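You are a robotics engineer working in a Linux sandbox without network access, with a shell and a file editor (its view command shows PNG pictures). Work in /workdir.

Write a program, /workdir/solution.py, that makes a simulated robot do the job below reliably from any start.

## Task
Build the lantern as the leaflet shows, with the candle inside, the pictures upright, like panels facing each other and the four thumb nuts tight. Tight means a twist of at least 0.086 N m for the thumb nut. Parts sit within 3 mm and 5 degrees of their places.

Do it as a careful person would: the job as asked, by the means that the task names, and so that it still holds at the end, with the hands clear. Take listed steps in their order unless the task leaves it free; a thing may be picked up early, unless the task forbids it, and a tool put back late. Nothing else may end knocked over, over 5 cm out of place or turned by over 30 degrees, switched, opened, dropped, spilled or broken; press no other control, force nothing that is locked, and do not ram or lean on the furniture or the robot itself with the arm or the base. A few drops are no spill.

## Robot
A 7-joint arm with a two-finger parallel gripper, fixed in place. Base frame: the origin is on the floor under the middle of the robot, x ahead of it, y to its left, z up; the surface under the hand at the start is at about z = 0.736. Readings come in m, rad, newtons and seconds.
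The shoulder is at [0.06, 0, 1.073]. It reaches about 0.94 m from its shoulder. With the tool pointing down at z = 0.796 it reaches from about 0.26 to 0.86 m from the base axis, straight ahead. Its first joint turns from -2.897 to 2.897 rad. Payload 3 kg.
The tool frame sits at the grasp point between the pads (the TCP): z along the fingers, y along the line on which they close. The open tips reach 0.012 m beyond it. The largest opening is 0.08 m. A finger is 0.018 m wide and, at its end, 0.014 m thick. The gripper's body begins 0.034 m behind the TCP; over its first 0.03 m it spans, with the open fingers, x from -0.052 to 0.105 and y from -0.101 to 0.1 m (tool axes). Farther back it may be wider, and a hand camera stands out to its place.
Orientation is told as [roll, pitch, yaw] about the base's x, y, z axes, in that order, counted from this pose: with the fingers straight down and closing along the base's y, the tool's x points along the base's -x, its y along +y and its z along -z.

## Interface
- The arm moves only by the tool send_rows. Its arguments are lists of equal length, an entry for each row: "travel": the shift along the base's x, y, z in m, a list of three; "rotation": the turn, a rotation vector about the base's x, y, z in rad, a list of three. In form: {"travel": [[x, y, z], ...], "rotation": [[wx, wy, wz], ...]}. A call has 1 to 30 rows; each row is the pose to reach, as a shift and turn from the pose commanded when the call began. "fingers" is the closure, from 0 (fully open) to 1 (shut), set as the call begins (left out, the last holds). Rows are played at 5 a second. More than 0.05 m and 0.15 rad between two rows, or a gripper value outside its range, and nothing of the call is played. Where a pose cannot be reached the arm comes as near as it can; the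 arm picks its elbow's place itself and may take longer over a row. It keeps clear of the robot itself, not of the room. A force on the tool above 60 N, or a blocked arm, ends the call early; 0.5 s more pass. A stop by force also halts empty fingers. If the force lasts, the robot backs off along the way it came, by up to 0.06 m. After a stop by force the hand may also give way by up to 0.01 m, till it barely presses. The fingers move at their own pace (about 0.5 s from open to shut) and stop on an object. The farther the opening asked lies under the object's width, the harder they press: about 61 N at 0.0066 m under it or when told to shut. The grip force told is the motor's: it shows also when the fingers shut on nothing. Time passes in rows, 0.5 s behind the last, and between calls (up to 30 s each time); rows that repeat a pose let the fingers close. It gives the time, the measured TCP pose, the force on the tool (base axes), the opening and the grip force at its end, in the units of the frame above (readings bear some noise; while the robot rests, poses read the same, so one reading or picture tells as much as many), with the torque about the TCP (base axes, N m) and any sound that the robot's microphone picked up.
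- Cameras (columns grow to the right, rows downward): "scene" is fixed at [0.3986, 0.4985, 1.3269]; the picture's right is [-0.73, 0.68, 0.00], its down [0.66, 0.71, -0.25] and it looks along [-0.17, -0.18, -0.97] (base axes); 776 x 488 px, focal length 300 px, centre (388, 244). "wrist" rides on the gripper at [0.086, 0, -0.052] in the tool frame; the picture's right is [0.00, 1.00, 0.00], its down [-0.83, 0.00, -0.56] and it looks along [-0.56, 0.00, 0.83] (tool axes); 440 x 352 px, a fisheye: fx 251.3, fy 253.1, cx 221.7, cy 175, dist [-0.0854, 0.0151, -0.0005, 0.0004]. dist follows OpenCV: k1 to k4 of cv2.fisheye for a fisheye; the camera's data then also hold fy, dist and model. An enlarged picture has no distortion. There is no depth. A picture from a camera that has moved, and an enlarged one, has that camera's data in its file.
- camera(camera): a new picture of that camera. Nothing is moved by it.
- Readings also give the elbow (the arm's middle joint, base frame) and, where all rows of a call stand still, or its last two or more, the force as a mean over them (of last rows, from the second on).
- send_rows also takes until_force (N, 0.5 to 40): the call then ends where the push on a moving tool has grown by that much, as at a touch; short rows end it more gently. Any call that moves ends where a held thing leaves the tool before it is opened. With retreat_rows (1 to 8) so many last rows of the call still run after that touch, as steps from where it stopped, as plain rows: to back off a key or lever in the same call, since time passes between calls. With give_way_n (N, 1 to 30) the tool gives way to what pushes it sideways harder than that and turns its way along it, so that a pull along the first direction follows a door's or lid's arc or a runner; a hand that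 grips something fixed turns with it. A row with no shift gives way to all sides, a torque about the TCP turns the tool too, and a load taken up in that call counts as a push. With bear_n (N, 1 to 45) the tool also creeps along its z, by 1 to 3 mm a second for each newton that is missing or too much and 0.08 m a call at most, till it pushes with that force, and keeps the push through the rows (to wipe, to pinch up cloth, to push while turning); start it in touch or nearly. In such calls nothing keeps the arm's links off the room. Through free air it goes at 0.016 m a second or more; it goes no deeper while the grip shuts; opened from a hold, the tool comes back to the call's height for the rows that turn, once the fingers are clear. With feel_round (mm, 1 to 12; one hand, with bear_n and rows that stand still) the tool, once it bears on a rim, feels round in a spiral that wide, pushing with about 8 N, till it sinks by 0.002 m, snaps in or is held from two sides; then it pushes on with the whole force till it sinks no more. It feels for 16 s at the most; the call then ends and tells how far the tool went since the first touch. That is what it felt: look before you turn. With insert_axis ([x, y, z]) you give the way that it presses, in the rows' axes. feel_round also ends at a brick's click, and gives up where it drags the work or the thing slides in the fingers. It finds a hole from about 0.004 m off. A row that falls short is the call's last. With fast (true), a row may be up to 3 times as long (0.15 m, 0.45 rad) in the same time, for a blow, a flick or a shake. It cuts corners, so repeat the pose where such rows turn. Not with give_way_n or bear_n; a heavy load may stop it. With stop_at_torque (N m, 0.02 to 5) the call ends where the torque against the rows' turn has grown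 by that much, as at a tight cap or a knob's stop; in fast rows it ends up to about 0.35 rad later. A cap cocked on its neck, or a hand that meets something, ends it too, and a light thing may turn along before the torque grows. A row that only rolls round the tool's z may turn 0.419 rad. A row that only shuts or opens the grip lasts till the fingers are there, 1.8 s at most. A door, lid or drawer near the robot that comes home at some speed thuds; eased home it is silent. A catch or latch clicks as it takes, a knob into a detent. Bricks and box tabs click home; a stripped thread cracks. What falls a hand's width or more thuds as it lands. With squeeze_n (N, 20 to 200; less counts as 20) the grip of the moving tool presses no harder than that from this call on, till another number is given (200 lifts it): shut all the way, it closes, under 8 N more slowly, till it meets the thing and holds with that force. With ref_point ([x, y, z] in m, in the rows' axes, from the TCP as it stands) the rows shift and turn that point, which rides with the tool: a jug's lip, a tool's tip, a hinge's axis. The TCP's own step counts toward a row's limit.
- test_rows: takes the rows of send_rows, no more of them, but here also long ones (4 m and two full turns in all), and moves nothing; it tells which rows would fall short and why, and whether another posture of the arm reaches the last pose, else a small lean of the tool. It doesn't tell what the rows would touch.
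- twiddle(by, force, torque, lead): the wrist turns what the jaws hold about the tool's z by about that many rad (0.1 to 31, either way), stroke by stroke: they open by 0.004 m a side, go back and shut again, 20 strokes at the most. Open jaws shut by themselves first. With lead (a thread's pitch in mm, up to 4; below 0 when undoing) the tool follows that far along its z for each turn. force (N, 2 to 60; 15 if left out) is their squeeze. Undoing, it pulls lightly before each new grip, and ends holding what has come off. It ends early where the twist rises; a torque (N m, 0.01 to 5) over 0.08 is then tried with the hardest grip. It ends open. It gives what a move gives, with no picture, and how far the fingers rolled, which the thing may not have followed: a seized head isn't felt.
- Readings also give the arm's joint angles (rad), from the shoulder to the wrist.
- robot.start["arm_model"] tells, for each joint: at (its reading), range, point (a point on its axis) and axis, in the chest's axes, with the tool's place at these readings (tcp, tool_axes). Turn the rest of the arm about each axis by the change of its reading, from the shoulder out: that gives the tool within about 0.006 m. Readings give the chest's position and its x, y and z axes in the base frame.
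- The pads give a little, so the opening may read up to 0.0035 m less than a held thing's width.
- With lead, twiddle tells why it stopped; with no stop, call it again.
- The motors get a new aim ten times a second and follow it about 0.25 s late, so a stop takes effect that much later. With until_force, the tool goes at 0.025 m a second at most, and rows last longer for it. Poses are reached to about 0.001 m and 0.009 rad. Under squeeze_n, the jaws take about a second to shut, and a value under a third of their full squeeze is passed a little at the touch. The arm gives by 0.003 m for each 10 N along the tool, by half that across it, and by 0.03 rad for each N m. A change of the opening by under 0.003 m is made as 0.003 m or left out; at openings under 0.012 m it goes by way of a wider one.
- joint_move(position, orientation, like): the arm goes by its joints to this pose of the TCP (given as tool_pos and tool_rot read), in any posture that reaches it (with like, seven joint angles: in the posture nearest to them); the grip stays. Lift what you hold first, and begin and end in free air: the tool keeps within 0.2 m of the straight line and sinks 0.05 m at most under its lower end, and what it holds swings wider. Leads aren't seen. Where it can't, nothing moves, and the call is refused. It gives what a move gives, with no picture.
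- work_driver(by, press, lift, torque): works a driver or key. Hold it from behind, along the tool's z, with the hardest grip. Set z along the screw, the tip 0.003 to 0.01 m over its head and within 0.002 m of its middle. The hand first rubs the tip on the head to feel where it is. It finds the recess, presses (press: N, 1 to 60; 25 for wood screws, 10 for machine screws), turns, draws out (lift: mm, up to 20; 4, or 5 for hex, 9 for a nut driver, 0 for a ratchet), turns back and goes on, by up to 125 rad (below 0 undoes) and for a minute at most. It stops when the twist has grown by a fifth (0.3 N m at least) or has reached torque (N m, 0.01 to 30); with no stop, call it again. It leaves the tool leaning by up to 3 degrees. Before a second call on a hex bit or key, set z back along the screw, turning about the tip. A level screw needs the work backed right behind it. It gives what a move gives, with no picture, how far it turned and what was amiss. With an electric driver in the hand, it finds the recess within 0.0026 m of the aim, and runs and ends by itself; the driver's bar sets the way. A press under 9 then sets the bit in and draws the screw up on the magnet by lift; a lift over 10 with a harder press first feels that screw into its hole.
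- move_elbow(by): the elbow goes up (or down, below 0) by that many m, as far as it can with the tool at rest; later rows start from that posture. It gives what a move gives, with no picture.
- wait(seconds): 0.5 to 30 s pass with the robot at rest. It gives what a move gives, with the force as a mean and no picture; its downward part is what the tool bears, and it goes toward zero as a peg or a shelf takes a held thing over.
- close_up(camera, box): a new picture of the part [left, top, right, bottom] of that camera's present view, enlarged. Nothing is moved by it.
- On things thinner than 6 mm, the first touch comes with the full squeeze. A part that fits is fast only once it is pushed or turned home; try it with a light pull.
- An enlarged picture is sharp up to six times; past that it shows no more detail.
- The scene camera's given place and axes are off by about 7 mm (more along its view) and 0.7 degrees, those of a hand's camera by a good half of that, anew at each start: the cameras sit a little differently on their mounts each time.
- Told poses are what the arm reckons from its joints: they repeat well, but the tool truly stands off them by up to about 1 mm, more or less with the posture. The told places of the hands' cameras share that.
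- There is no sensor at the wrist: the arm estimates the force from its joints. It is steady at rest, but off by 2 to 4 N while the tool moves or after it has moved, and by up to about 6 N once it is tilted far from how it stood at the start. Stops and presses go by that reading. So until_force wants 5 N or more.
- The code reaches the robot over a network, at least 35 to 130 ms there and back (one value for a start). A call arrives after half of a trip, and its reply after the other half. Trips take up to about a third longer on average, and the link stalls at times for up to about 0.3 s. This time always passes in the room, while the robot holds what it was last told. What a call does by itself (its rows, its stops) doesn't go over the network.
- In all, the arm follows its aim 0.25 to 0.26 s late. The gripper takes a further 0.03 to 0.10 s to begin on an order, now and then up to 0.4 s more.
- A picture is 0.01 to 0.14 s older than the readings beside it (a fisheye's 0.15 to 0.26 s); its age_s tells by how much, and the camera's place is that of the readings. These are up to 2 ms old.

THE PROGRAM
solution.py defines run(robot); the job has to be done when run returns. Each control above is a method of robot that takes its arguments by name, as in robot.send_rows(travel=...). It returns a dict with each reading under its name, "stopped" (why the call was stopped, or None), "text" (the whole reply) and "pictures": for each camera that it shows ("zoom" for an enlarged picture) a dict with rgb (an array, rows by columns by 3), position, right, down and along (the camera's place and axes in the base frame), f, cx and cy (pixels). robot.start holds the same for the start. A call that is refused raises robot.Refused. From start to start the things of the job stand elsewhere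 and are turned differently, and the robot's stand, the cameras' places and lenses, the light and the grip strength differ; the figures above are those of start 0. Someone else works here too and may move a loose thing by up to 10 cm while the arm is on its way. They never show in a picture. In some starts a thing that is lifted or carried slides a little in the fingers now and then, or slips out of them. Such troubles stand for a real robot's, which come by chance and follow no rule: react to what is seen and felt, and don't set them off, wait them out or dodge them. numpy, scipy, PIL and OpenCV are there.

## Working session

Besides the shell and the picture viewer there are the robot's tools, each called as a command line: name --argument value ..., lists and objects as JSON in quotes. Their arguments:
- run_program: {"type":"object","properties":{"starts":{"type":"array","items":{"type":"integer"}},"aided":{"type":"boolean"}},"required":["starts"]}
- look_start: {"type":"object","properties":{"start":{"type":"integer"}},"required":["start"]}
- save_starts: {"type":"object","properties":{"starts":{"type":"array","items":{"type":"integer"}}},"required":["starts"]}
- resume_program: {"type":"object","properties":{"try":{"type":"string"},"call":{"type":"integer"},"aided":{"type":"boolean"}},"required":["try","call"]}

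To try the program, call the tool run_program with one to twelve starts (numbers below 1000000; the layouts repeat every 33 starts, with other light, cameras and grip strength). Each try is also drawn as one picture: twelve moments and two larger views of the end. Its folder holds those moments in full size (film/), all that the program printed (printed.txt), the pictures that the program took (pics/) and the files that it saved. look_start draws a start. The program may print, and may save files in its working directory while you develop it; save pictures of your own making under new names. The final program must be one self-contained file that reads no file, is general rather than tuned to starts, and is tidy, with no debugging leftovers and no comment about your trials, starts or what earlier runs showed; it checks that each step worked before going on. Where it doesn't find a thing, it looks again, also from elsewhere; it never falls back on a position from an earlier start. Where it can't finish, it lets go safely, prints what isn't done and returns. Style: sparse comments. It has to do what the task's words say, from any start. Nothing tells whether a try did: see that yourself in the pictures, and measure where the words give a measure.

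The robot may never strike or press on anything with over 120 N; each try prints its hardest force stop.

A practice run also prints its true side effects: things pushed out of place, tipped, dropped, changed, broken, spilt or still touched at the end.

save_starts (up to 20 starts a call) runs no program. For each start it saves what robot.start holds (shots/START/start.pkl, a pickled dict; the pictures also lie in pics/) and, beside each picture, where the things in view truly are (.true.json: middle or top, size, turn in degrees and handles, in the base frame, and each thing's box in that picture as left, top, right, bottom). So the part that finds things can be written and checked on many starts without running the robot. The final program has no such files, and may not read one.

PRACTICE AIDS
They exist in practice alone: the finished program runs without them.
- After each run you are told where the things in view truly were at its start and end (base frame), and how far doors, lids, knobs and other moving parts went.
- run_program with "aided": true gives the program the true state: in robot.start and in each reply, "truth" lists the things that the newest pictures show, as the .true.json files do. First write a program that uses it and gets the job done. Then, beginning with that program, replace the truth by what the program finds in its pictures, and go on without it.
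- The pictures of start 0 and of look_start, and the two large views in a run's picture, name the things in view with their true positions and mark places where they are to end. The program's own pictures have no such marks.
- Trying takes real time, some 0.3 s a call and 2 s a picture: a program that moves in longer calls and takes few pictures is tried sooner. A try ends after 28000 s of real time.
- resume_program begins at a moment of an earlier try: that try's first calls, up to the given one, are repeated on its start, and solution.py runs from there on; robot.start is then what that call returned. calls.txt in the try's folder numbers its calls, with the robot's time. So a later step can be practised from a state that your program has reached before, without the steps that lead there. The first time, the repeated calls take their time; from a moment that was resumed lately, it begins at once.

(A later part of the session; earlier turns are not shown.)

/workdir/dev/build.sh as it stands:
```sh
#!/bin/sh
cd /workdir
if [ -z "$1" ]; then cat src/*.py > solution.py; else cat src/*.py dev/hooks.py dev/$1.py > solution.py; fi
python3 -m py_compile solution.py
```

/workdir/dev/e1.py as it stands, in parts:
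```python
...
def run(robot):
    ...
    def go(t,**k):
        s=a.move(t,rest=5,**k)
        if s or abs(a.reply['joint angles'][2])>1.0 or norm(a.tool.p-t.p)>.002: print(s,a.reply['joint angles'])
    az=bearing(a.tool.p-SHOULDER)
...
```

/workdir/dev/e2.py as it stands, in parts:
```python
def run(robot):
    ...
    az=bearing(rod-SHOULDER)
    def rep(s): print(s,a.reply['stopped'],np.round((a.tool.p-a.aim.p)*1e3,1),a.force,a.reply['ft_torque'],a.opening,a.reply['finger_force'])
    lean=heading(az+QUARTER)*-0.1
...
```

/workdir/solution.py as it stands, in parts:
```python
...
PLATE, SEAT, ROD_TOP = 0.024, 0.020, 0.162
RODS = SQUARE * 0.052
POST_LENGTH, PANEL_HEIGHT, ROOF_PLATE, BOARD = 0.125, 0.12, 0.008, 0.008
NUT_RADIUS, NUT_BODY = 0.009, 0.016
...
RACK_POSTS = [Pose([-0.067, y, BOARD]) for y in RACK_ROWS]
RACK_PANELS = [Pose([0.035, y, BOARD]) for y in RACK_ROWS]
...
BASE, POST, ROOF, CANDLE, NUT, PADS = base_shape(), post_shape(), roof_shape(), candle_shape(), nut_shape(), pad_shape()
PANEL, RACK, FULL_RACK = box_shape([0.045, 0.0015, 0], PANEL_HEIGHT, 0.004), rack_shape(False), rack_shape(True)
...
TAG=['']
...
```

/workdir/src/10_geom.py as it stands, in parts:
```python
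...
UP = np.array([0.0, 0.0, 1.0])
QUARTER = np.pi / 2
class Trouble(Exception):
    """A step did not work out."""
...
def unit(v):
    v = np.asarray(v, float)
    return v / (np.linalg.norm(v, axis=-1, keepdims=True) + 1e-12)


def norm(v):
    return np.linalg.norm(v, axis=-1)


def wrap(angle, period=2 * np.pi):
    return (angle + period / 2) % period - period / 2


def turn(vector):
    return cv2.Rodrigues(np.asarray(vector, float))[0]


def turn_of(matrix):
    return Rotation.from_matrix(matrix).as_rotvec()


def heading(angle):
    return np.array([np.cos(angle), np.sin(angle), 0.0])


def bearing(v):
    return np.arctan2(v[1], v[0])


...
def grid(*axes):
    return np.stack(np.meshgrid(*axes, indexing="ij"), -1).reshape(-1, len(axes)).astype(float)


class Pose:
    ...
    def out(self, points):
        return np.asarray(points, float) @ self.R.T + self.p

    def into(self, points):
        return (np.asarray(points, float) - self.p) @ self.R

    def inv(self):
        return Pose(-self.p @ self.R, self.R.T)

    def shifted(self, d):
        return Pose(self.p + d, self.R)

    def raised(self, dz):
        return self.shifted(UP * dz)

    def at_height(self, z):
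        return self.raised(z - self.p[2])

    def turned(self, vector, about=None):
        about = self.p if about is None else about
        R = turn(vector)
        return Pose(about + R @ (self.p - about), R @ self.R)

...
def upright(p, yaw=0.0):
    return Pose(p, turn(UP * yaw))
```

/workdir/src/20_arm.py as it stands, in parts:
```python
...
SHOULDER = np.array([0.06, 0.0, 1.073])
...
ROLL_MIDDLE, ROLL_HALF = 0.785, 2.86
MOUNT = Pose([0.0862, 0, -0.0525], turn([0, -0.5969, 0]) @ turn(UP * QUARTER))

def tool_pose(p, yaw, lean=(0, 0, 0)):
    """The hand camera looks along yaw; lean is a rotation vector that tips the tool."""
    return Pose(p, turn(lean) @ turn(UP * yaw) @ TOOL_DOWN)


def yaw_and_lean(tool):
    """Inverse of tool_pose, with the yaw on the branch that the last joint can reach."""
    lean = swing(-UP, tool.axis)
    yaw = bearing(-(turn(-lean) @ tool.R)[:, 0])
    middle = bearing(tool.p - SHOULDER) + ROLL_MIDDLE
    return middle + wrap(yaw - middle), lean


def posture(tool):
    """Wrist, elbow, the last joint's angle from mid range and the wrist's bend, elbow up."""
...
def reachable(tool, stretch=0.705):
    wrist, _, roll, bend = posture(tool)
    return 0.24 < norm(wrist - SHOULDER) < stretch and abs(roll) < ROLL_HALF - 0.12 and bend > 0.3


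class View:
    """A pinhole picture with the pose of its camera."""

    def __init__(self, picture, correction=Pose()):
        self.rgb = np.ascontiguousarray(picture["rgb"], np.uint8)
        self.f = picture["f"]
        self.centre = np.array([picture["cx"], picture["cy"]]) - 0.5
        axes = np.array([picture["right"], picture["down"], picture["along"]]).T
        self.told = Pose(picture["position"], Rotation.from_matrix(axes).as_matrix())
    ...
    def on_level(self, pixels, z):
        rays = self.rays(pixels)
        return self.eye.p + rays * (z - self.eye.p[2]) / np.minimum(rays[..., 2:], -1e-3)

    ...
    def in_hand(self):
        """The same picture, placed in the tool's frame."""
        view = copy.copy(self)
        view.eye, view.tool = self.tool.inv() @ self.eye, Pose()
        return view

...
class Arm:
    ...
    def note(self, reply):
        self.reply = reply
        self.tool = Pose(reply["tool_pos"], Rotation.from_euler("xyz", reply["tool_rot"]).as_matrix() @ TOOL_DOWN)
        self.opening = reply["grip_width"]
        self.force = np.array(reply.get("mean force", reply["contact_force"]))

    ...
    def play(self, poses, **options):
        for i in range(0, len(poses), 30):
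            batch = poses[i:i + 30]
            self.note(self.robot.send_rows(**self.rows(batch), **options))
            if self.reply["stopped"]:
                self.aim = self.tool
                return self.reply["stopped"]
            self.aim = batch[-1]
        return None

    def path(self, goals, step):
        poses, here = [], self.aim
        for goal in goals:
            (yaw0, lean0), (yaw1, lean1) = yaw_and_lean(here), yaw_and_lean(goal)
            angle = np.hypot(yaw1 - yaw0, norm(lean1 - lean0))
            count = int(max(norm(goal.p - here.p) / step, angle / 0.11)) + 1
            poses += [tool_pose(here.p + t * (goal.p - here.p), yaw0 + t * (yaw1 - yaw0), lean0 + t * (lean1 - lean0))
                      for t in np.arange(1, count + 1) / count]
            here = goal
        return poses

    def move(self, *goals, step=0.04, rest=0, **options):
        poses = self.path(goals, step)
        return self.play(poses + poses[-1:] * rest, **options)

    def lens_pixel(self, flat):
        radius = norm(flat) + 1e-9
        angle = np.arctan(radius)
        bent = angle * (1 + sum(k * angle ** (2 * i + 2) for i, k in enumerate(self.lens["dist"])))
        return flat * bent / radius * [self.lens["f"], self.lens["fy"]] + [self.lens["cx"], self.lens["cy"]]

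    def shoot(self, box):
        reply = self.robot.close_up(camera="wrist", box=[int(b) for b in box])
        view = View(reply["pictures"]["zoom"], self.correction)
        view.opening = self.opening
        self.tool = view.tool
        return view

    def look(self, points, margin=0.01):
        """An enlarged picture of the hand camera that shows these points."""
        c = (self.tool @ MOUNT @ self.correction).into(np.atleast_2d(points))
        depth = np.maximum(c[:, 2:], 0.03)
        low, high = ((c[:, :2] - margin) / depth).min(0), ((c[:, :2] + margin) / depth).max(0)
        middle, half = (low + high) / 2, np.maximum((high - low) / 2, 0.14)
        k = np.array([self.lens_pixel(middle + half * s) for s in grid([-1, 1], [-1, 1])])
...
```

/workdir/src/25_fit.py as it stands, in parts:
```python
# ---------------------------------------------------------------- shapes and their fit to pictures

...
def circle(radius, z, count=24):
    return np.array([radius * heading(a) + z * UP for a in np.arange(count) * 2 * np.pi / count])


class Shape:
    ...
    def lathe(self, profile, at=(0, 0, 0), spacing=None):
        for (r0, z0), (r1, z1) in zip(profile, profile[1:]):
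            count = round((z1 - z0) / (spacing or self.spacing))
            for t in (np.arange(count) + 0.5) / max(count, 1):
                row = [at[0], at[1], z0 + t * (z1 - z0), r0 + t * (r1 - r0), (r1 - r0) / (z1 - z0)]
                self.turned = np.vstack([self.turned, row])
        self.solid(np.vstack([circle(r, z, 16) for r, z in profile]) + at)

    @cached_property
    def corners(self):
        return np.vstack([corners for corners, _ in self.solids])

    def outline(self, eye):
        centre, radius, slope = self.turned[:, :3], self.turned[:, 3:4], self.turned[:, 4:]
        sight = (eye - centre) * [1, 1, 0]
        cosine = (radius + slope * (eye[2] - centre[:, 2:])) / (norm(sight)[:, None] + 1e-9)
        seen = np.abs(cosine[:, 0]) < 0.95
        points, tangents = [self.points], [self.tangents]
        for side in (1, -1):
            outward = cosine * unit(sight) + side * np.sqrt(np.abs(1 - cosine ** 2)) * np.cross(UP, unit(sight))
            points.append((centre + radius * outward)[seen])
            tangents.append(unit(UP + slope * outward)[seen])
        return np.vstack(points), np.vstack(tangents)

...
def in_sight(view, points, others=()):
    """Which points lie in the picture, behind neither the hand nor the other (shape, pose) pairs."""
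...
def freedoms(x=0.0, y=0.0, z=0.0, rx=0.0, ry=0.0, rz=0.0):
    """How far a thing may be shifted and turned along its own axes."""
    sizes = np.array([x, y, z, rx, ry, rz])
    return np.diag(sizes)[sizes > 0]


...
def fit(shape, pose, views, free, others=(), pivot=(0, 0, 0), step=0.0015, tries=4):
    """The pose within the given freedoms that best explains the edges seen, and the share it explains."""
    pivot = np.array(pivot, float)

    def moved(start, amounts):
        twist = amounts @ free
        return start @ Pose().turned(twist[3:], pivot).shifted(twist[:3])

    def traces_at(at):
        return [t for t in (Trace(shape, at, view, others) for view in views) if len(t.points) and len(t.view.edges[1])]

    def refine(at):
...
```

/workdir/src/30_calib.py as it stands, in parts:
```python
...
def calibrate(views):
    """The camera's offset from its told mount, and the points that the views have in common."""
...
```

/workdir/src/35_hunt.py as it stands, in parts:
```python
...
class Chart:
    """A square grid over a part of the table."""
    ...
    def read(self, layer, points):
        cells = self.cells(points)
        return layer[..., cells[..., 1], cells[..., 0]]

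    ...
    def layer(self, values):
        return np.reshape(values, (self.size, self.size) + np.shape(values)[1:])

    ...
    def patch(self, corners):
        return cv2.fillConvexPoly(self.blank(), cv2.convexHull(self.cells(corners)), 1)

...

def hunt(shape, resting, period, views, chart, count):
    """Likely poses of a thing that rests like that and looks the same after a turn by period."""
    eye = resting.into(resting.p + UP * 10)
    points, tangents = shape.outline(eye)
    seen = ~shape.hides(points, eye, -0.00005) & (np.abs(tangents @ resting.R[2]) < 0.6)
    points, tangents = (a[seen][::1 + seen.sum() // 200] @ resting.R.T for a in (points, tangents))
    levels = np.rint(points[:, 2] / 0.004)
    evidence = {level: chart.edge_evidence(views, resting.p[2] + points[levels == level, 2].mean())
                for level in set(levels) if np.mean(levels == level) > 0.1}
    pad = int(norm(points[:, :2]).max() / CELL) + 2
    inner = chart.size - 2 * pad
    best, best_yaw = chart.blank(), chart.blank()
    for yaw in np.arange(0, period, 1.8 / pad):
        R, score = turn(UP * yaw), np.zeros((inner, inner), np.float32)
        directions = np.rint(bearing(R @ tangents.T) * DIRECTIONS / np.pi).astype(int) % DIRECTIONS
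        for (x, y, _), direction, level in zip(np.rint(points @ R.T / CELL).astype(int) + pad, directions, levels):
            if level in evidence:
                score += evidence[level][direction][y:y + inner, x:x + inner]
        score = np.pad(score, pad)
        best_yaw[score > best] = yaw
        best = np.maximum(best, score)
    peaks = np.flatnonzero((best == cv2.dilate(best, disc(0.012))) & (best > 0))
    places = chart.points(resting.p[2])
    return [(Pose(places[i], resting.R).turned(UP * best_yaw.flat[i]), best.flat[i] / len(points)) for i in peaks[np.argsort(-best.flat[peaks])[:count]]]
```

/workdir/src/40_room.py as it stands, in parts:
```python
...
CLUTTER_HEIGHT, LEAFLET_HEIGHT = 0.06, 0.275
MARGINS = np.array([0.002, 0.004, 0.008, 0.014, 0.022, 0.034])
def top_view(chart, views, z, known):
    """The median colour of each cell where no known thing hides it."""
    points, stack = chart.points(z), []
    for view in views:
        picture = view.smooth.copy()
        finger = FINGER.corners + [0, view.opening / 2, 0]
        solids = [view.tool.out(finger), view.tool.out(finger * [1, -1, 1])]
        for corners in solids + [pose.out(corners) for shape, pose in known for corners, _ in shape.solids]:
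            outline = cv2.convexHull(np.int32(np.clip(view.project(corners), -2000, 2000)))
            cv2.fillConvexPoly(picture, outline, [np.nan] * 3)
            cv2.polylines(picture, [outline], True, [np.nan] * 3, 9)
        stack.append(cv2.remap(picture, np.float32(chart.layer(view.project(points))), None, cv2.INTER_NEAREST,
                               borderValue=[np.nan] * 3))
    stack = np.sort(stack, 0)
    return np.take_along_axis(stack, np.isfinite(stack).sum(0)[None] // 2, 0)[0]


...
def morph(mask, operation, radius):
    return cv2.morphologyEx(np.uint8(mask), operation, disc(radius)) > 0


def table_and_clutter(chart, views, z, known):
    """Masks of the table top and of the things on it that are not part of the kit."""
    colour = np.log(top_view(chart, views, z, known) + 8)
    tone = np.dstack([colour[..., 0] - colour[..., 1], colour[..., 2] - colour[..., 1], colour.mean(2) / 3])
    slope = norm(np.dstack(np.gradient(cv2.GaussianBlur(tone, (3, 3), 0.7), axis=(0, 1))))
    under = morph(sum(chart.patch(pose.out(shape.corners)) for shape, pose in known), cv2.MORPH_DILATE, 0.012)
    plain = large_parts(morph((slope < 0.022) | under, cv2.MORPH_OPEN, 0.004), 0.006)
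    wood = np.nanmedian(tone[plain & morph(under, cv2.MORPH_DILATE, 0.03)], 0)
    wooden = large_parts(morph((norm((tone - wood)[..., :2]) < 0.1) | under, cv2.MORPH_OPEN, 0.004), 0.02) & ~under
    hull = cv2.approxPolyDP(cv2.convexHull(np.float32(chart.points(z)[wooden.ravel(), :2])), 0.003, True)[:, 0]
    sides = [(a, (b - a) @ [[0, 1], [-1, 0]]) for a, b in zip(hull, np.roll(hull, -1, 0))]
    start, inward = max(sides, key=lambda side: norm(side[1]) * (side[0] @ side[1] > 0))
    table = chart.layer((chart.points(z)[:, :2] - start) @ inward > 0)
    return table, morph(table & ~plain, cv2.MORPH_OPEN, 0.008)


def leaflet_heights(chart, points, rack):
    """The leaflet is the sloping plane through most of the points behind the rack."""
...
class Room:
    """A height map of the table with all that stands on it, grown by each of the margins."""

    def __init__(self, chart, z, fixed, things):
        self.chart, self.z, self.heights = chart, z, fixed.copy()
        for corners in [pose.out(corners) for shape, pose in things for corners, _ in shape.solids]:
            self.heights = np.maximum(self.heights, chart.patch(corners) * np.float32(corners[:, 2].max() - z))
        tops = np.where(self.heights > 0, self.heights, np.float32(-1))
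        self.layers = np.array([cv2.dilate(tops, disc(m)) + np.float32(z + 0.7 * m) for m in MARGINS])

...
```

View /workdir/v/a.png

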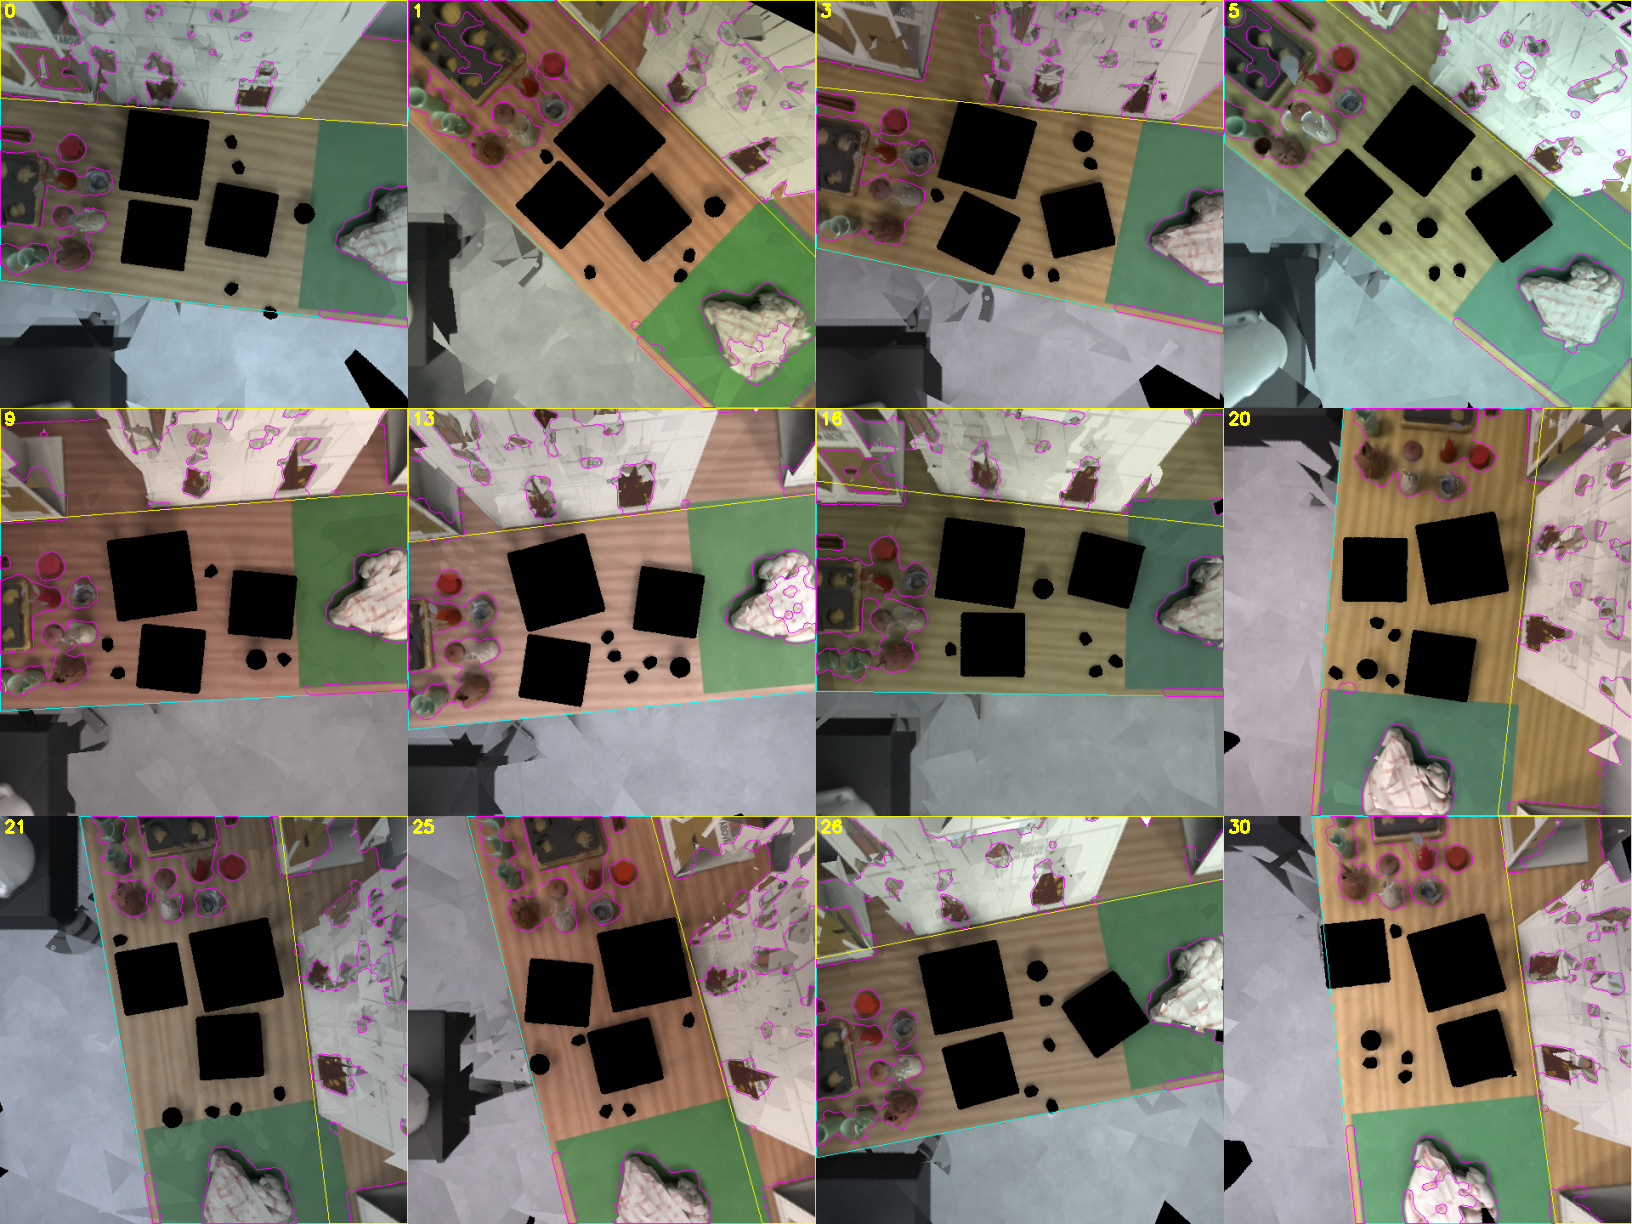

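```bash
cd /workdir && python3 - <<'EOF'
s=open('src/40_room.py').read()
s=s.replace('''    table = chart.layer((chart.points(z)[:, :2] - start) @ inward > 0)
    return table, morph(table & ~plain, cv2.MORPH_OPEN, 0.008)
''','''    inland = chart.layer((chart.points(z)[:, :2] - start) @ unit(inward))
    return inland, morph(morph((inland > 0.02) & ~plain, cv2.MORPH_OPEN, 0.008), cv2.MORPH_CLOSE, 0.014)
''').replace('"""Masks of the table top and of the things on it that are not part of the kit."""','"""Each cell\'s distance from the table\'s edge, and a mask of the things that are not part of the kit."""')
open('src/40_room.py','w').write(s)

s=open('src/25_fit.py').read()
s=s.replace('"""How far a thing may be shifted and turned along its own axes."""','"""How far a thing may be shifted and turned, along the axes that its pose is given in."""')
s=s.replace('''    pivot = np.array(pivot, float)
''','''    pivot, free = np.array(pivot, float), np.c_[free[:, :3] @ pose.R, free[:, 3:] @ pose.R]
''')
s=s.replace('''    def outline(self, eye):''','''    @cached_property
    def middle(self):
        return (self.corners.min(0) + self.corners.max(0)) / 2

    def outline(self, eye):''')
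open('src/25_fit.py','w').write(s)

s=open('src/35_hunt.py').read()
s=s.replace("return [(Pose(places[i], resting.R).turned(UP * best_yaw.flat[i]), best.flat[i] / len(points)) for i in peaks[np.argsort(-best.flat[peaks])[:count]]]",
"peaks = peaks[np.argsort(-best.flat[peaks])[:count]]\n    return [upright(places[i], best_yaw.flat[i]) @ resting for i in peaks]")
s=s.replace("def hunt(shape, resting, period, views, chart, count):","def hunt(shape, resting, period, views, chart, z, count):")
s=s.replace('''    points, tangents = (a[seen][::1 + seen.sum() // 200] @ resting.R.T for a in (points, tangents))
''','''    chosen = np.flatnonzero(seen)[::1 + seen.sum() // 200]
    points, tangents = resting.out(points[chosen]), tangents[chosen] @ resting.R.T
''').replace("resting.p[2] + points[levels","z + points[levels").replace("chart.points(resting.p[2])","chart.points(z)")
open('src/35_hunt.py','w').write(s)

s=open('src/20_arm.py').read()
a=s.index('    def path(self'); b=s.index('    def lens_pixel')
s=s[:a]+'''    def move(self, *goals, step=0.04, rest=0, **options):
        poses = [pose for a, b in zip((self.aim,) + goals, goals) for pose in between(a, b, step)]
        return self.play(poses + poses[-1:] * rest, **options)

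    def settle(self, *goals, tip=(0, 0, 0), tolerance=0.001):
        """Moves through free air, and corrects until that point of the tool is at the last goal."""
        self.move(*goals, rest=4)
        goal = within_reach(goals[-1])
        for _ in range(4):
            if self.reply["stopped"]:
                raise Trouble("the arm was stopped on its way")
            if norm((self.tool.out(tip) - goal.out(tip)) * [1, 1, 0.3]) < tolerance:
                break
            self.aim = self.tool
            self.move(goal, rest=3)

    def open_to(self, width):
        self.move(self.aim, rest=2, fingers=1 - width / 0.08)

    def shut(self, squeeze):
        self.move(self.aim, rest=5, fingers=1, squeeze_n=squeeze)

'''+s[b:]
s=s.replace('''class View:''','''def within_reach(tool):
    for _ in range(3):
        excess = norm(posture(tool)[0] - SHOULDER) - 0.712
        if excess > 0:
            tool = tool.shifted(-excess * heading(bearing(tool.p - SHOULDER)))
    return tool


def between(start, goal, step):
    """Poses that lead from start to goal, gently at both ends."""
    (yaw0, lean0), (yaw1, lean1) = yaw_and_lean(start), yaw_and_lean(goal)
    angle = np.hypot(yaw1 - yaw0, norm(lean1 - lean0))
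    count = int(1.4 * max(norm(goal.p - start.p) / step, angle / 0.12)) + 1
    times = np.arange(1, count + 1) / count
    return [within_reach(tool_pose(start.p + t * (goal.p - start.p), yaw0 + t * (yaw1 - yaw0), lean0 + t * (lean1 - lean0)))
            for t in times - 0.08 * np.sin(2 * np.pi * times)]


class View:''')
open('src/20_arm.py','w').write(s)
EOF
cat > src/45_scene.py <<'EOF'
# ---------------------------------------------------------------- what stands where

class Thing:
    def __init__(self, name, shape, pose):
        self.name, self.shape, self.pose = name, shape, pose
        self.seated = False

    @property
    def middle(self):
        return self.pose.out(self.shape.middle)

    @property
    def corners(self):
        return self.pose.out(self.shape.corners)


def on_its_side(shape):
    return Pose([0, shape.middle[2], shape.corners[:, 1].max()], turn([QUARTER, 0, 0]))


def red_spots(view, z):
    """Areas and places of the bright red patches in a picture."""
    red, green, blue = np.moveaxis(view.smooth + 3, -1, 0)
    mask = cv2.morphologyEx(np.uint8((red > 2.3 * np.maximum(green, blue)) & (red > 40)), cv2.MORPH_CLOSE, np.ones((15, 15)))
    _, _, stats, middles = cv2.connectedComponentsWithStats(mask)
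    spots = view.on_level(middles[1:], z)
    areas = stats[1:, cv2.CC_STAT_AREA] * (view.eye.into(spots)[:, 2] / view.f) ** 2
    return [(area, spot) for area, spot in zip(areas, spots) if area > 0.0005 and norm(spot - SHOULDER) < 1]


def colour_at(points, views, others=()):
    colours = [view.colours(points[in_sight(view, points, others)]) for view in views]
    return np.median(np.vstack(colours + [np.ones(3)]), 0)


def camera_over(place, yaw, pitch):
    tool = tool_pose([0, 0, 0], yaw, heading(yaw + QUARTER) * pitch)
    tool = tool.shifted(place - tool.out(MOUNT.p))
    outward, distance = heading(bearing(tool.p - SHOULDER)), norm((tool.p - SHOULDER)[:2])
    return within_reach(tool.shifted(outward * (0.02 + max(0, 0.38 - distance)))).shifted(-0.02 * outward)


def turnable(yaw, place):
    middle = bearing(place - SHOULDER) + ROLL_MIDDLE
    return middle + np.clip(wrap(yaw - middle), -2.5, 2.5)


class Scene:
    VIEWPOINTS = [(-0.21, -0.16, 0.1), (-0.19, 0.13, 0.1), (0.05, 0.2, 0.1), (0.22, 0.11, 0.1), (0.19, -0.16, 0.1), (0, -0.06, 0.3)]
    TILES = [(45, 25, 235, 215), (208, 25, 398, 215), (125, 140, 319, 325)]

    def __init__(self, arm):
        self.arm, self.z, self.things = arm, 0.736, []
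        rack, views = self.find_rack()
        self.middle = rack.out([0.11, -0.1, 0])
        self.chart = Chart(self.middle, 0.48)
        views += self.survey()
        arm.correction, points = calibrate(views)
        for view in views:
            view.eye = view.told @ arm.correction
        for _ in range(2):
            rack = self.find(FULL_RACK, views, 2 * np.pi, dz=0.012)[0]
            self.z = rack.p[2]
        self.rack = self.add("rack", RACK, rack)
        self.base = self.add("base", BASE, self.find(BASE, views, QUARTER, dz=0.003)[0])
        self.z = self.base.pose.p[2]
        self.roof = self.add("roof", ROOF, self.find(ROOF, views, QUARTER)[0])
        self.candle = self.add("candle", CANDLE, self.find(CANDLE, views, 0.01)[0])
        self.posts = [self.add("post", POST, rack @ place) for place in RACK_POSTS]
        self.panels = [self.add("panel", PANEL, rack @ place) for place in RACK_PANELS]
        for part in self.posts + self.panels:
            part.pose = fit(part.shape, part.pose, views, freedoms(0.003, 0.003, 0, 0.02, 0.02, 0.04), self.shapes(part))[0]
        face = grid([-0.03, 0.03], [0], [0.09, 0.1, 0.11])
        self.panels.sort(key=lambda p: np.divide(*colour_at(p.pose.out(face), views, self.shapes(p))[1::-1]))
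        self.nuts = [self.add("nut", NUT, pose) for pose in self.find_nuts(views, 4)]
        self.inland, clutter = table_and_clutter(self.chart, views, self.z + 0.006, self.shapes())
        self.fixed = np.maximum(leaflet_heights(self.chart, points, rack), np.float32(clutter * CLUTTER_HEIGHT))

    def add(self, *fields):
        self.things.append(Thing(*fields))
        return self.things[-1]

    def shapes(self, *without):
        return [(thing.shape, thing.pose) for thing in self.things if thing not in without]

    def room(self, *without):
        return Room(self.chart, self.z, self.fixed, self.shapes(*without))

    def find_rack(self):
        """Looks along the table for the red panels, then checks that they stand in the rack."""
        arm, spots = self.arm, []
        ahead = bearing(arm.tool.p - SHOULDER)
        arm.settle(arm.aim.at_height(self.z + 0.35))
        for sweep in ([0, 0.7, -0.7], [-1.4, -0.35, 0.35, 1.4]):
            for yaw in np.clip(ahead + np.array(sweep), -1.9, 1.9):
                place = SHOULDER + 0.44 * heading(yaw) + 0.02 * UP
                halfway = arm.aim.turned(UP * (yaw - bearing(arm.aim.p - SHOULDER)) / 2, SHOULDER)
                arm.settle(halfway, tool_pose(place, yaw, -0.2 * heading(yaw + QUARTER)), tolerance=0.01)
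                spots += red_spots(arm.shoot([70, 40, 374, 250]), self.z + 0.08)
            for _, spot in sorted(spots, key=lambda s: -s[0])[:4]:
                views = []
                for yaw in bearing(spot - SHOULDER) + np.array([-0.7, 0.7]):
                    arm.settle(camera_over(spot + 0.36 * UP - 0.17 * heading(yaw), yaw, 0.3), tolerance=0.01)
                    views.append(arm.look(spot, 0.22))
                fits = [fit(FULL_RACK, guess, [view], freedoms(0.008, 0.008, 0.015, rz=0.05), step=0.003, tries=2)
                        for view in views for guess in hunt(FULL_RACK, Pose(), 2 * np.pi, [view], Chart(spot, 0.28), self.z, 12)]
                pose, share = max(fits, key=lambda f: f[1], default=(None, 0))
                if share > 0.55:
                    return pose, views
        raise Trouble("the rack was not found")

    def survey(self):
        views = []
        around = upright(self.middle, self.facing)
        for x, y, pitch in self.VIEWPOINTS:
            place = around.out([x, y, 0.43])
            self.arm.settle(camera_over(place, turnable(bearing(self.middle - place), place), pitch), tolerance=0.01)
            views += [self.arm.shoot(tile) for tile in self.TILES]
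        return views

    def find(self, shape, views, period, dz=0.0):
        guesses = hunt(shape, Pose(), period, views, self.chart, self.z, 3)
        return max((fit(shape, guess, views, freedoms(0.005, 0.005, dz, rz=0.05), step=0.002, tries=2) for guess in guesses), key=lambda f: f[1])

    def find_nuts(self, views, count):
        fits, taken = [], sum(self.chart.patch(thing.corners) for thing in self.things)
        free = freedoms(0.004, 0.004, rz=0.3)
        for guess in hunt(NUT, on_its_side(NUT), 2 * np.pi, views, self.chart, self.z, 300):
            body = guess.out(UP * NUT_RADIUS)
            red, green, blue = colour_at(body + circle(0.004, 0, 8), views)
            if self.chart.read(taken, body) or not (green > 1.45 * blue and 0.5 < green / red < 1.15):
                continue
            if fit(NUT, guess, views, free, pivot=NUT.middle, tries=1)[1] > 0.33:
                turns = [guess.turned(UP * yaw, body) for yaw in np.arange(10) * np.pi / 5]
                fits.append(max((fit(NUT, t, views, free, self.shapes(), NUT.middle, tries=1) for t in turns), key=lambda f: f[1]))
                if fits[-1][1] > 0.5:
                    taken += self.chart.patch(fits[-1][0].out(NUT.corners))
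        return [pose for pose, share in sorted(fits, key=lambda f: -f[1])[:count] if share > 0.5]


EOF
sed -i 's/        self.middle = rack.out(\[0.11, -0.1, 0\])/        self.middle, self.facing = rack.out([0.11, -0.1, 0]), rack.yaw/' src/45_scene.py
cat > src/50_hand.py <<'EOF'
# ---------------------------------------------------------------- picking and placing

TURNS = np.arange(24) * np.pi / 12
GRIP_HEIGHT = {POST: POST_LENGTH - 0.008, PANEL: PANEL_HEIGHT - 0.009, ROOF: 0.036, CANDLE: 0.039, NUT: 0.0145}
WIDTH = {POST: 0.02, PANEL: 0.003, ROOF: 0.024, CANDLE: 0.038, NUT: 0.018, BASE: 0.006}
SLACK = 0.014


def grip_at(point, yaw, tilt):
    return tool_pose(point, yaw, heading(yaw + QUARTER) * tilt)


def upright_grips(shape, tilts):
    """Tool poses in the frame of an upright thing, each with a cost."""
    yaws = {POST: TURNS[::6], PANEL: TURNS[::12], ROOF: TURNS[::6]}.get(shape, TURNS)
    return [(grip_at(UP * GRIP_HEIGHT[shape], yaw, tilt), 2 * abs(tilt)) for yaw in yaws for tilt in tilts]


def lying_grips(thing, skews, tilts):
    grips, body = [], thing.pose.out(UP * 0.009)
    ground = thing.corners[:, 2].min()
    for skew, tilt in grid(skews, tilts):
        aligned = abs(np.sin(skew)) < 0.01
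        reach = 0.012 * np.cos(tilt) + 0.009 * abs(np.sin(tilt))
        tool = grip_at(body + thing.pose.axis * 0.0075 * aligned * (abs(tilt) > 0.5), bearing(thing.pose.axis) + skew, tilt)
        grips.append((thing.pose.inv() @ tool.at_height(ground + reach + 0.002), abs(np.sin(skew))))
    return grips


def strain(room, tool, opening, rise):
    """How awkward a tool pose is; infinite if the arm cannot take it and go up from there."""
    if not (reachable(tool) and reachable(tool.raised(rise))):
        return np.inf
    clearance = room.clearance(tool, opening)
    if clearance < MARGINS[0]:
        return np.inf
    wrist, _, roll, _ = posture(tool)
    return 0.004 / clearance + 10 * max(0, abs(norm(wrist - SHOULDER) - 0.51) - 0.16) + max(0, abs(roll) - 2.3)


class Hand:
    def __init__(self, arm, scene):
        self.arm, self.scene = arm, scene
        self.held, self.grip = None, None

    def travel(self, goal):
        """Goes up, across and down to the goal, no higher than it must."""
        room, start = self.scene.room(self.held), self.arm.aim
        load = self.grip.out(np.vstack([self.held.shape.points, self.held.shape.corners])) if self.held else np.zeros((0, 3))
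        z = max(start.p[2], goal.p[2], room.z + 0.05)
        while z < room.z + 0.33 and any(room.clearance(pose, self.arm.opening, load) < 0.014
                                        for pose in between(start.at_height(z), goal.at_height(z), 0.02)):
            z += 0.01
        self.arm.settle(start.at_height(z), goal.at_height(z), goal)

    def plan(self, thing, grips, goals, rise=0.05):
        """The best grip of a thing together with one of its goals, or None."""
        room, opening = self.scene.room(thing), WIDTH[thing.shape] + SLACK
        picks = [(cost + strain(room, thing.pose @ grip, opening, 0.05), grip) for grip, cost in grips]
        goals, least, best = sorted(goals, key=lambda g: g[1]), np.inf, None
        for pick, grip in sorted(picks, key=lambda p: p[0]):
            for goal, cost in goals:
                if pick + cost + 0.15 >= least:
                    break
                total = pick + cost + strain(room, goal @ grip, opening - 0.004, rise)
                if total < least:
                    least, best = total, (grip, goal)
        return best

    def take(self, thing, grip):
        arm, shape = self.arm, thing.shape
        arm.open_to(WIDTH[shape] + SLACK)
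        self.travel((thing.pose @ grip).raised(0.045))
        lean = 0.02 * (shape in (POST, PANEL))
        free = freedoms(0.005, 0.005, 0, lean, lean, {NUT: 0.3, POST: 0.15}.get(shape, 0.03))
        pose, share = fit(shape, thing.pose, [arm.look(thing.corners)], free, self.scene.shapes(thing), shape.middle)
        if share < 0.35:
            raise Trouble(f"the {thing.name} is not where it was")
        thing.pose = pose
        arm.settle((pose @ grip).raised(0.025), tolerance=0.0006)
        if arm.move(pose @ grip, rest=2, until_force=8):
            raise Trouble(f"the hand met something at the {thing.name}")
        arm.shut(30 if shape is CANDLE else 200)
        self.held, self.grip = thing, arm.tool.inv() @ pose
        if not -0.002 < arm.opening - WIDTH[shape] < 0.008:
            raise Trouble(f"the fingers missed the {thing.name}")

    def sense_grip(self):
        arm, shape = self.arm, self.held.shape
        views = [arm.look((arm.tool @ self.grip).out(shape.corners)).in_hand()]
        free = freedoms(0.003, 0.001, 0.003, 0.015, 0.04, 0.03)
        grip, share = fit(shape, self.grip, views, free, pivot=self.grip.into([0, 0, 0]), step=0.001)
        if share < 0.3:
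            raise Trouble(f"the {self.held.name} slipped")
        self.grip = grip

    def release(self):
        arm, thing = self.arm, self.held
        thing.pose = arm.tool @ self.grip
        arm.open_to(arm.opening + SLACK - 0.004)
        self.held = None
        arm.move(arm.aim.raised(0.04), step=0.015, rest=3)

    def set_down(self, goal):
        self.travel((goal @ self.grip.inv()).raised(0.02))
        self.sense_grip()
        tool = goal @ self.grip.inv()
        self.arm.settle(tool.raised(0.008))
        self.arm.move(tool.raised(-0.0005), rest=2, until_force=8)
        self.release()


EOF
cat > src/60_build.py <<'EOF'
# ---------------------------------------------------------------- the assembly

class Builder:
    def __init__(self, arm, scene):
        self.arm, self.scene, self.hand = arm, scene, Hand(arm, scene)

    def measure_base(self, views, others):
        base = self.scene.base
        pose, share = fit(BASE, base.pose, views, freedoms(0.003, 0.003, 0.002, 0.002, 0.002, 0.02), others, UP * 0.1)
        if share < 0.35:
            raise Trouble("the base is not where it was")
        change = pose @ base.pose.inv()
        for thing in self.scene.things:
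            if thing.seated or thing is base:
                thing.pose = change @ thing.pose

    def install(self, thing, slots, entry, tilts):
        arm, scene, hand = self.arm, self.scene, self.hand
        base = scene.base
        plan = hand.plan(thing, upright_grips(thing.shape, tilts), [(base.pose @ slot, 0) for slot in slots], entry + 0.02)
        if not plan:
            raise Trouble(f"no way to fit the {thing.name}")
        slot = base.pose.inv() @ plan[1]
        hand.take(thing, plan[0])
        hand.travel((base.pose @ slot @ hand.grip.inv()).raised(entry + 0.014))
        for attempt in range(4):
            hand.sense_grip()
            thing.pose = arm.tool @ hand.grip
            views = [arm.look(base.corners), arm.look(base.pose.out(slot.p + UP * entry), 0.025)]
            self.measure_base(views, scene.shapes(base))
            tool, foot = base.pose @ slot @ hand.grip.inv(), hand.grip.p
            arm.settle(tool.raised(entry + 0.004), tip=foot, tolerance=0.0003)
            arm.look((base.pose @ slot).raised(entry).out(thing.shape.corners * [1, 1, 0]))
            arm.move(tool.raised(-0.001), step=0.02, rest=2, until_force=10)
            if arm.tool.p[2] - tool.p[2] < 0.006:
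                hand.release()
                thing.seated = True
                return
            arm.settle(arm.aim.at_height(tool.p[2] + entry + 0.014))
        raise Trouble(f"the {thing.name} does not go in")

    def build(self):
        scene = self.scene
        self.install(scene.candle, [upright(UP * SEAT, yaw) for yaw in TURNS], PLATE - SEAT, [0])
        rods = sorted(RODS, key=lambda rod: -norm(scene.base.pose.out(rod) - SHOULDER))
        for post, rod in zip(scene.posts, rods):
            self.install(post, [upright(rod + UP * SEAT, yaw) for yaw in TURNS[::6]], ROD_TOP - SEAT, np.arange(-3, 4) * 0.1)
        for panel, side in zip(scene.panels, TURNS[[0, 12, 6, 18]]):
            slots = [upright(0.052 * heading(side) + UP * PLATE, side + yaw) for yaw in (QUARTER, -QUARTER)]
            self.install(panel, slots, SEAT + POST_LENGTH - PLATE, np.arange(-3, 4) * 0.1)
        top = SEAT + POST_LENGTH
        self.install(scene.roof, [upright(UP * top, yaw) for yaw in TURNS[::6]], ROD_TOP - top, [0])


def run(robot):
    arm = Arm(robot)
    Builder(arm, Scene(arm)).build()
EOF
cat > dev/hooks.py <<'EOF'


import pickle as _pk, time as _tm, traceback as _tb, sys as _sys
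np.set_printoptions(suppress=True,linewidth=200,precision=4)
LOG=[]; FITS=[]; TAG=['']; _F=open('log.txt','w'); _T0=_tm.time(); NCALL=[0]; EXTRA={}
SHAPES=dict(BASE=BASE,POST=POST,ROOF=ROOF,CANDLE=CANDLE,NUT=NUT,PANEL=PANEL,RACK=RACK,FULL_RACK=FULL_RACK)
SHAPES.update({k:v for k,v in list(globals().items()) if isinstance(v,Shape)})
def log(*a): print('[%d %.0fs]'%(NCALL[0],_tm.time()-_T0),*a,file=_F,flush=True)
def mm(v): return np.round(np.array(v)*1e3,1).tolist()
def tru(T,n): return [x for x in T if n in x['name']]
_shoot=Arm.shoot
def _sh(self,box):
    v=_shoot(self,box); v.n=len(LOG)
    LOG.append(dict(jpg=cv2.imencode('.png',v.rgb)[1],f=v.f,cx=v.centre[0]+.5,cy=v.centre[1]+.5,position=v.told.p,right=v.told.R[:,0],down=v.told.R[:,1],along=v.told.R[:,2],opening=v.opening,tag=TAG[0],call=NCALL[0],box=list(box)))
    EXTRA['cal']=(self.correction.p,self.correction.R)
    return v
Arm.shoot=_sh
def _nm(s): return next((k for k,v in SHAPES.items() if v is s),None)
_fit=fit
def fit(shape,pose,views,free,others=(),pivot=(0,0,0),**k):
    r=_fit(shape,pose,views,free,others,pivot,**k); who=_sys._getframe(1).f_code.co_name
    if len(views)<8 and not who.startswith('<') and who!='find_rack':
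        FITS.append(dict(shape=_nm(shape),start=(pose.p,pose.R),pose=(r[0].p,r[0].R),share=r[1],views=[v.n for v in views],hand=norm(views[0].tool.p)==0,who=who,free=free,pivot=pivot,k=k,others=[(_nm(s),p.p,p.R) for s,p in others]))
        log('  fit#%d'%(len(FITS)-1),who,_nm(shape),'%.2f'%r[1],mm(r[0].out(pivot)-pose.out(pivot)),mm(turn_of(r[0].R@pose.R.T)))
    return r
class _Spy:
    def __init__(s,r): s._r=r
    def __getattr__(s,n):
        f=getattr(s._r,n)
        if n in('start','Refused'): return f
        def g(**k):
            NCALL[0]+=1; r=f(**k)
            if 'tool_pos' in r:
                o={a:(round(b,3) if isinstance(b,float) else b) for a,b in k.items() if a not in('travel','rotation')}
                if r['stopped'] or n!='send_rows' or 'squeeze_n' in o: log('   ',n,o,'stop:',r['stopped'],'F',r['contact_force'],'T',r['ft_torque'],'w',r['grip_width'],r['text'].split('time')[0][:300] if n!='send_rows' else '')
                for key in r:
                    if key not in('stopped','text','time','tool_pos','tool_rot','contact_force','mean force','ft_torque','grip_width','finger_force','joint angles','elbow','truth','pictures','chest position','chest axes') and not key.startswith('joints allow'): log('    KEY',key,r[key])
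                if abs(r['joint angles'][2])>1.0: log('    q',r['joint angles'])
                EXTRA.setdefault('texts',[]).append((NCALL[0],r['text']))
            return r
        return g
def _trace(cls,name,show=None):
    if not hasattr(cls,name): return
    f=getattr(cls,name)
    def g(self,*a,**k):
        if not show: log(name,*[x.name for x in a if isinstance(x,Thing)])
        try: r=f(self,*a,**k)
        except Trouble as e:
            if not hasattr(e,'seen'): log('TROUBLE',name,e); e.seen=1
            raise
        if show: show(self,r,*a,**k)
        return r
    setattr(cls,name,g)
for _c in (Builder,Hand,Scene):
    for _n,_v in list(vars(_c).items()):
        if callable(_v) and _n not in('shapes','room','add','travel','plan','sense_grip','measure_base','__init__','find','load','measure','loose'): _trace(_c,_n)
def _s(self,r,*g,tip=(0,0,0),tolerance=.001):
    if tolerance<.0005: log('    settled',mm(self.tool.out(tip)-g[-1].out(tip)),mm(turn_of(self.tool.R@g[-1].R.T)))
_trace(Arm,'settle',_s)
def _m(self,r,*g,**k):
    if 'until_force' in k: log('    guarded',mm(self.tool.p-g[-1].p),mm(turn_of(self.tool.R@g[-1].R.T)),self.force.tolist())
_trace(Arm,'move',_m)
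def _p(self,r,thing,*a,**k):
    log('  plan',thing.name,None if not r else 'tilt %.2f/%.2f clear %.3f/%.3f'%(np.pi-(thing.pose@r[0]).tilt,np.pi-(r[1]@r[0]).tilt,*[self.scene.room(thing).clearance(t@r[0],WIDTH[thing.shape]+.01) for t in(thing.pose,r[1])]))
_trace(Hand,'plan',_p)
_si=Scene.__init__
def _init(self,arm):
    _si(self,arm); T=arm.robot.start.get('truth')
    log('scene z %.4f'%self.z,'nuts',len(self.nuts),'cal',mm(arm.correction.p),mm(turn_of(arm.correction.R)))
    EXTRA['scene']=dict(z=self.z,middle=self.middle,facing=self.facing,fixed=self.fixed,inland=np.float32(self.inland),things=[(t.name,_nm(t.shape),t.pose.p,t.pose.R) for t in self.things])
    if T: log('errors',[(t.name,round(1e3*min([norm(t.middle-x['centre']) for x in tru(T,t.name)],default=0),1)) for t in self.things])
Scene.__init__=_init
_run=run
def main(robot): _run(robot)
def run(robot):
    try: main(_Spy(robot))
    except Exception as e: log(_tb.format_exc()); print('EXC',repr(e))
    finally: _pk.dump(dict(views=LOG,fits=FITS,truth=robot.start.get('truth'),**EXTRA),open('log.pkl','wb'))
EOF
touch dev/e0.py; dev/build.sh e0; df -h /workdir | tail -1; du -sh runs
```

```text
/dev/vda        252G  2.0G   80G   3% /
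495M	runs
```

run_program --starts '[18]' --aided true

```text
start 18: the program ran to its end; ended at 223 s after 138 calls; force stops 0; side effects: lantern post is still touched; picture: runs/012_start18/film.png
truly, at the start (base frame, m): lantern base middle [0.449, 0.49, 0.817], turned -24.0 degrees; battery candle middle [0.461, 0.306, 0.769], turned -153.0 degrees; lantern roof middle [0.203, 0.493, 0.759], turned -37.0 degrees; grooved post middle [0.222, 0.636, 0.807], turned -40.0 degrees; red lantern panel middle [0.3, 0.569, 0.804], turned -40.0 degrees; grooved post middle [0.251, 0.67, 0.807], turned -40.0 degrees; cream lantern panel middle [0.329, 0.603, 0.804], turned -40.0 degrees; grooved post middle [0.279, 0.705, 0.807], turned -40.0 degrees; red lantern panel middle [0.357, 0.638, 0.804], turned -40.0 degrees; grooved post middle [0.308, 0.74, 0.807], turned -40.0 degrees; cream lantern panel middle [0.386, 0.673, 0.804], turned -40.0 degrees; thumb nut middle [0.296, 0.353, 0.745], turned 9.0 degrees; thumb nut middle [0.563, 0.435, 0.745], turned 27.0 degrees; thumb nut middle [0.417, 0.367, 0.745], turned -126.0 degrees; thumb nut middle [0.368, 0.294, 0.745], turned 25.0 degrees; clay teapot middle [0.045, 0.565, 0.759], turned -35.0 degrees
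truly, at the end (base frame, m): lantern base middle [0.449, 0.49, 0.817], turned -24.0 degrees; battery candle middle [0.448, 0.491, 0.789], turned -18.0 degrees; lantern roof middle [0.203, 0.493, 0.759], turned -37.0 degrees; grooved post middle [0.517, 0.517, 0.819], turned 66.0 degrees; red lantern panel middle [0.3, 0.569, 0.804], turned -40.0 degrees; grooved post middle [0.422, 0.559, 0.975], turned 66.0 degrees; cream lantern panel middle [0.329, 0.603, 0.804], turned -40.0 degrees; grooved post middle [0.279, 0.705, 0.807], turned -40.0 degrees; red lantern panel middle [0.357, 0.638, 0.804], turned -40.0 degrees; grooved post middle [0.308, 0.74, 0.807], turned -40.0 degrees; cream lantern panel middle [0.386, 0.673, 0.804], turned -40.0 degrees; thumb nut middle [0.296, 0.353, 0.745], turned 9.0 degrees; thumb nut middle [0.563, 0.435, 0.745], turned 27.0 degrees; thumb nut middle [0.417, 0.367, 0.745], turned -126.0 degrees; thumb nut middle [0.368, 0.294, 0.745], turned 25.0 degrees; leaflet middle [0.583, 0.717, 0.869], turned -34.0 degrees
EXC Trouble('the post does not go in')
```

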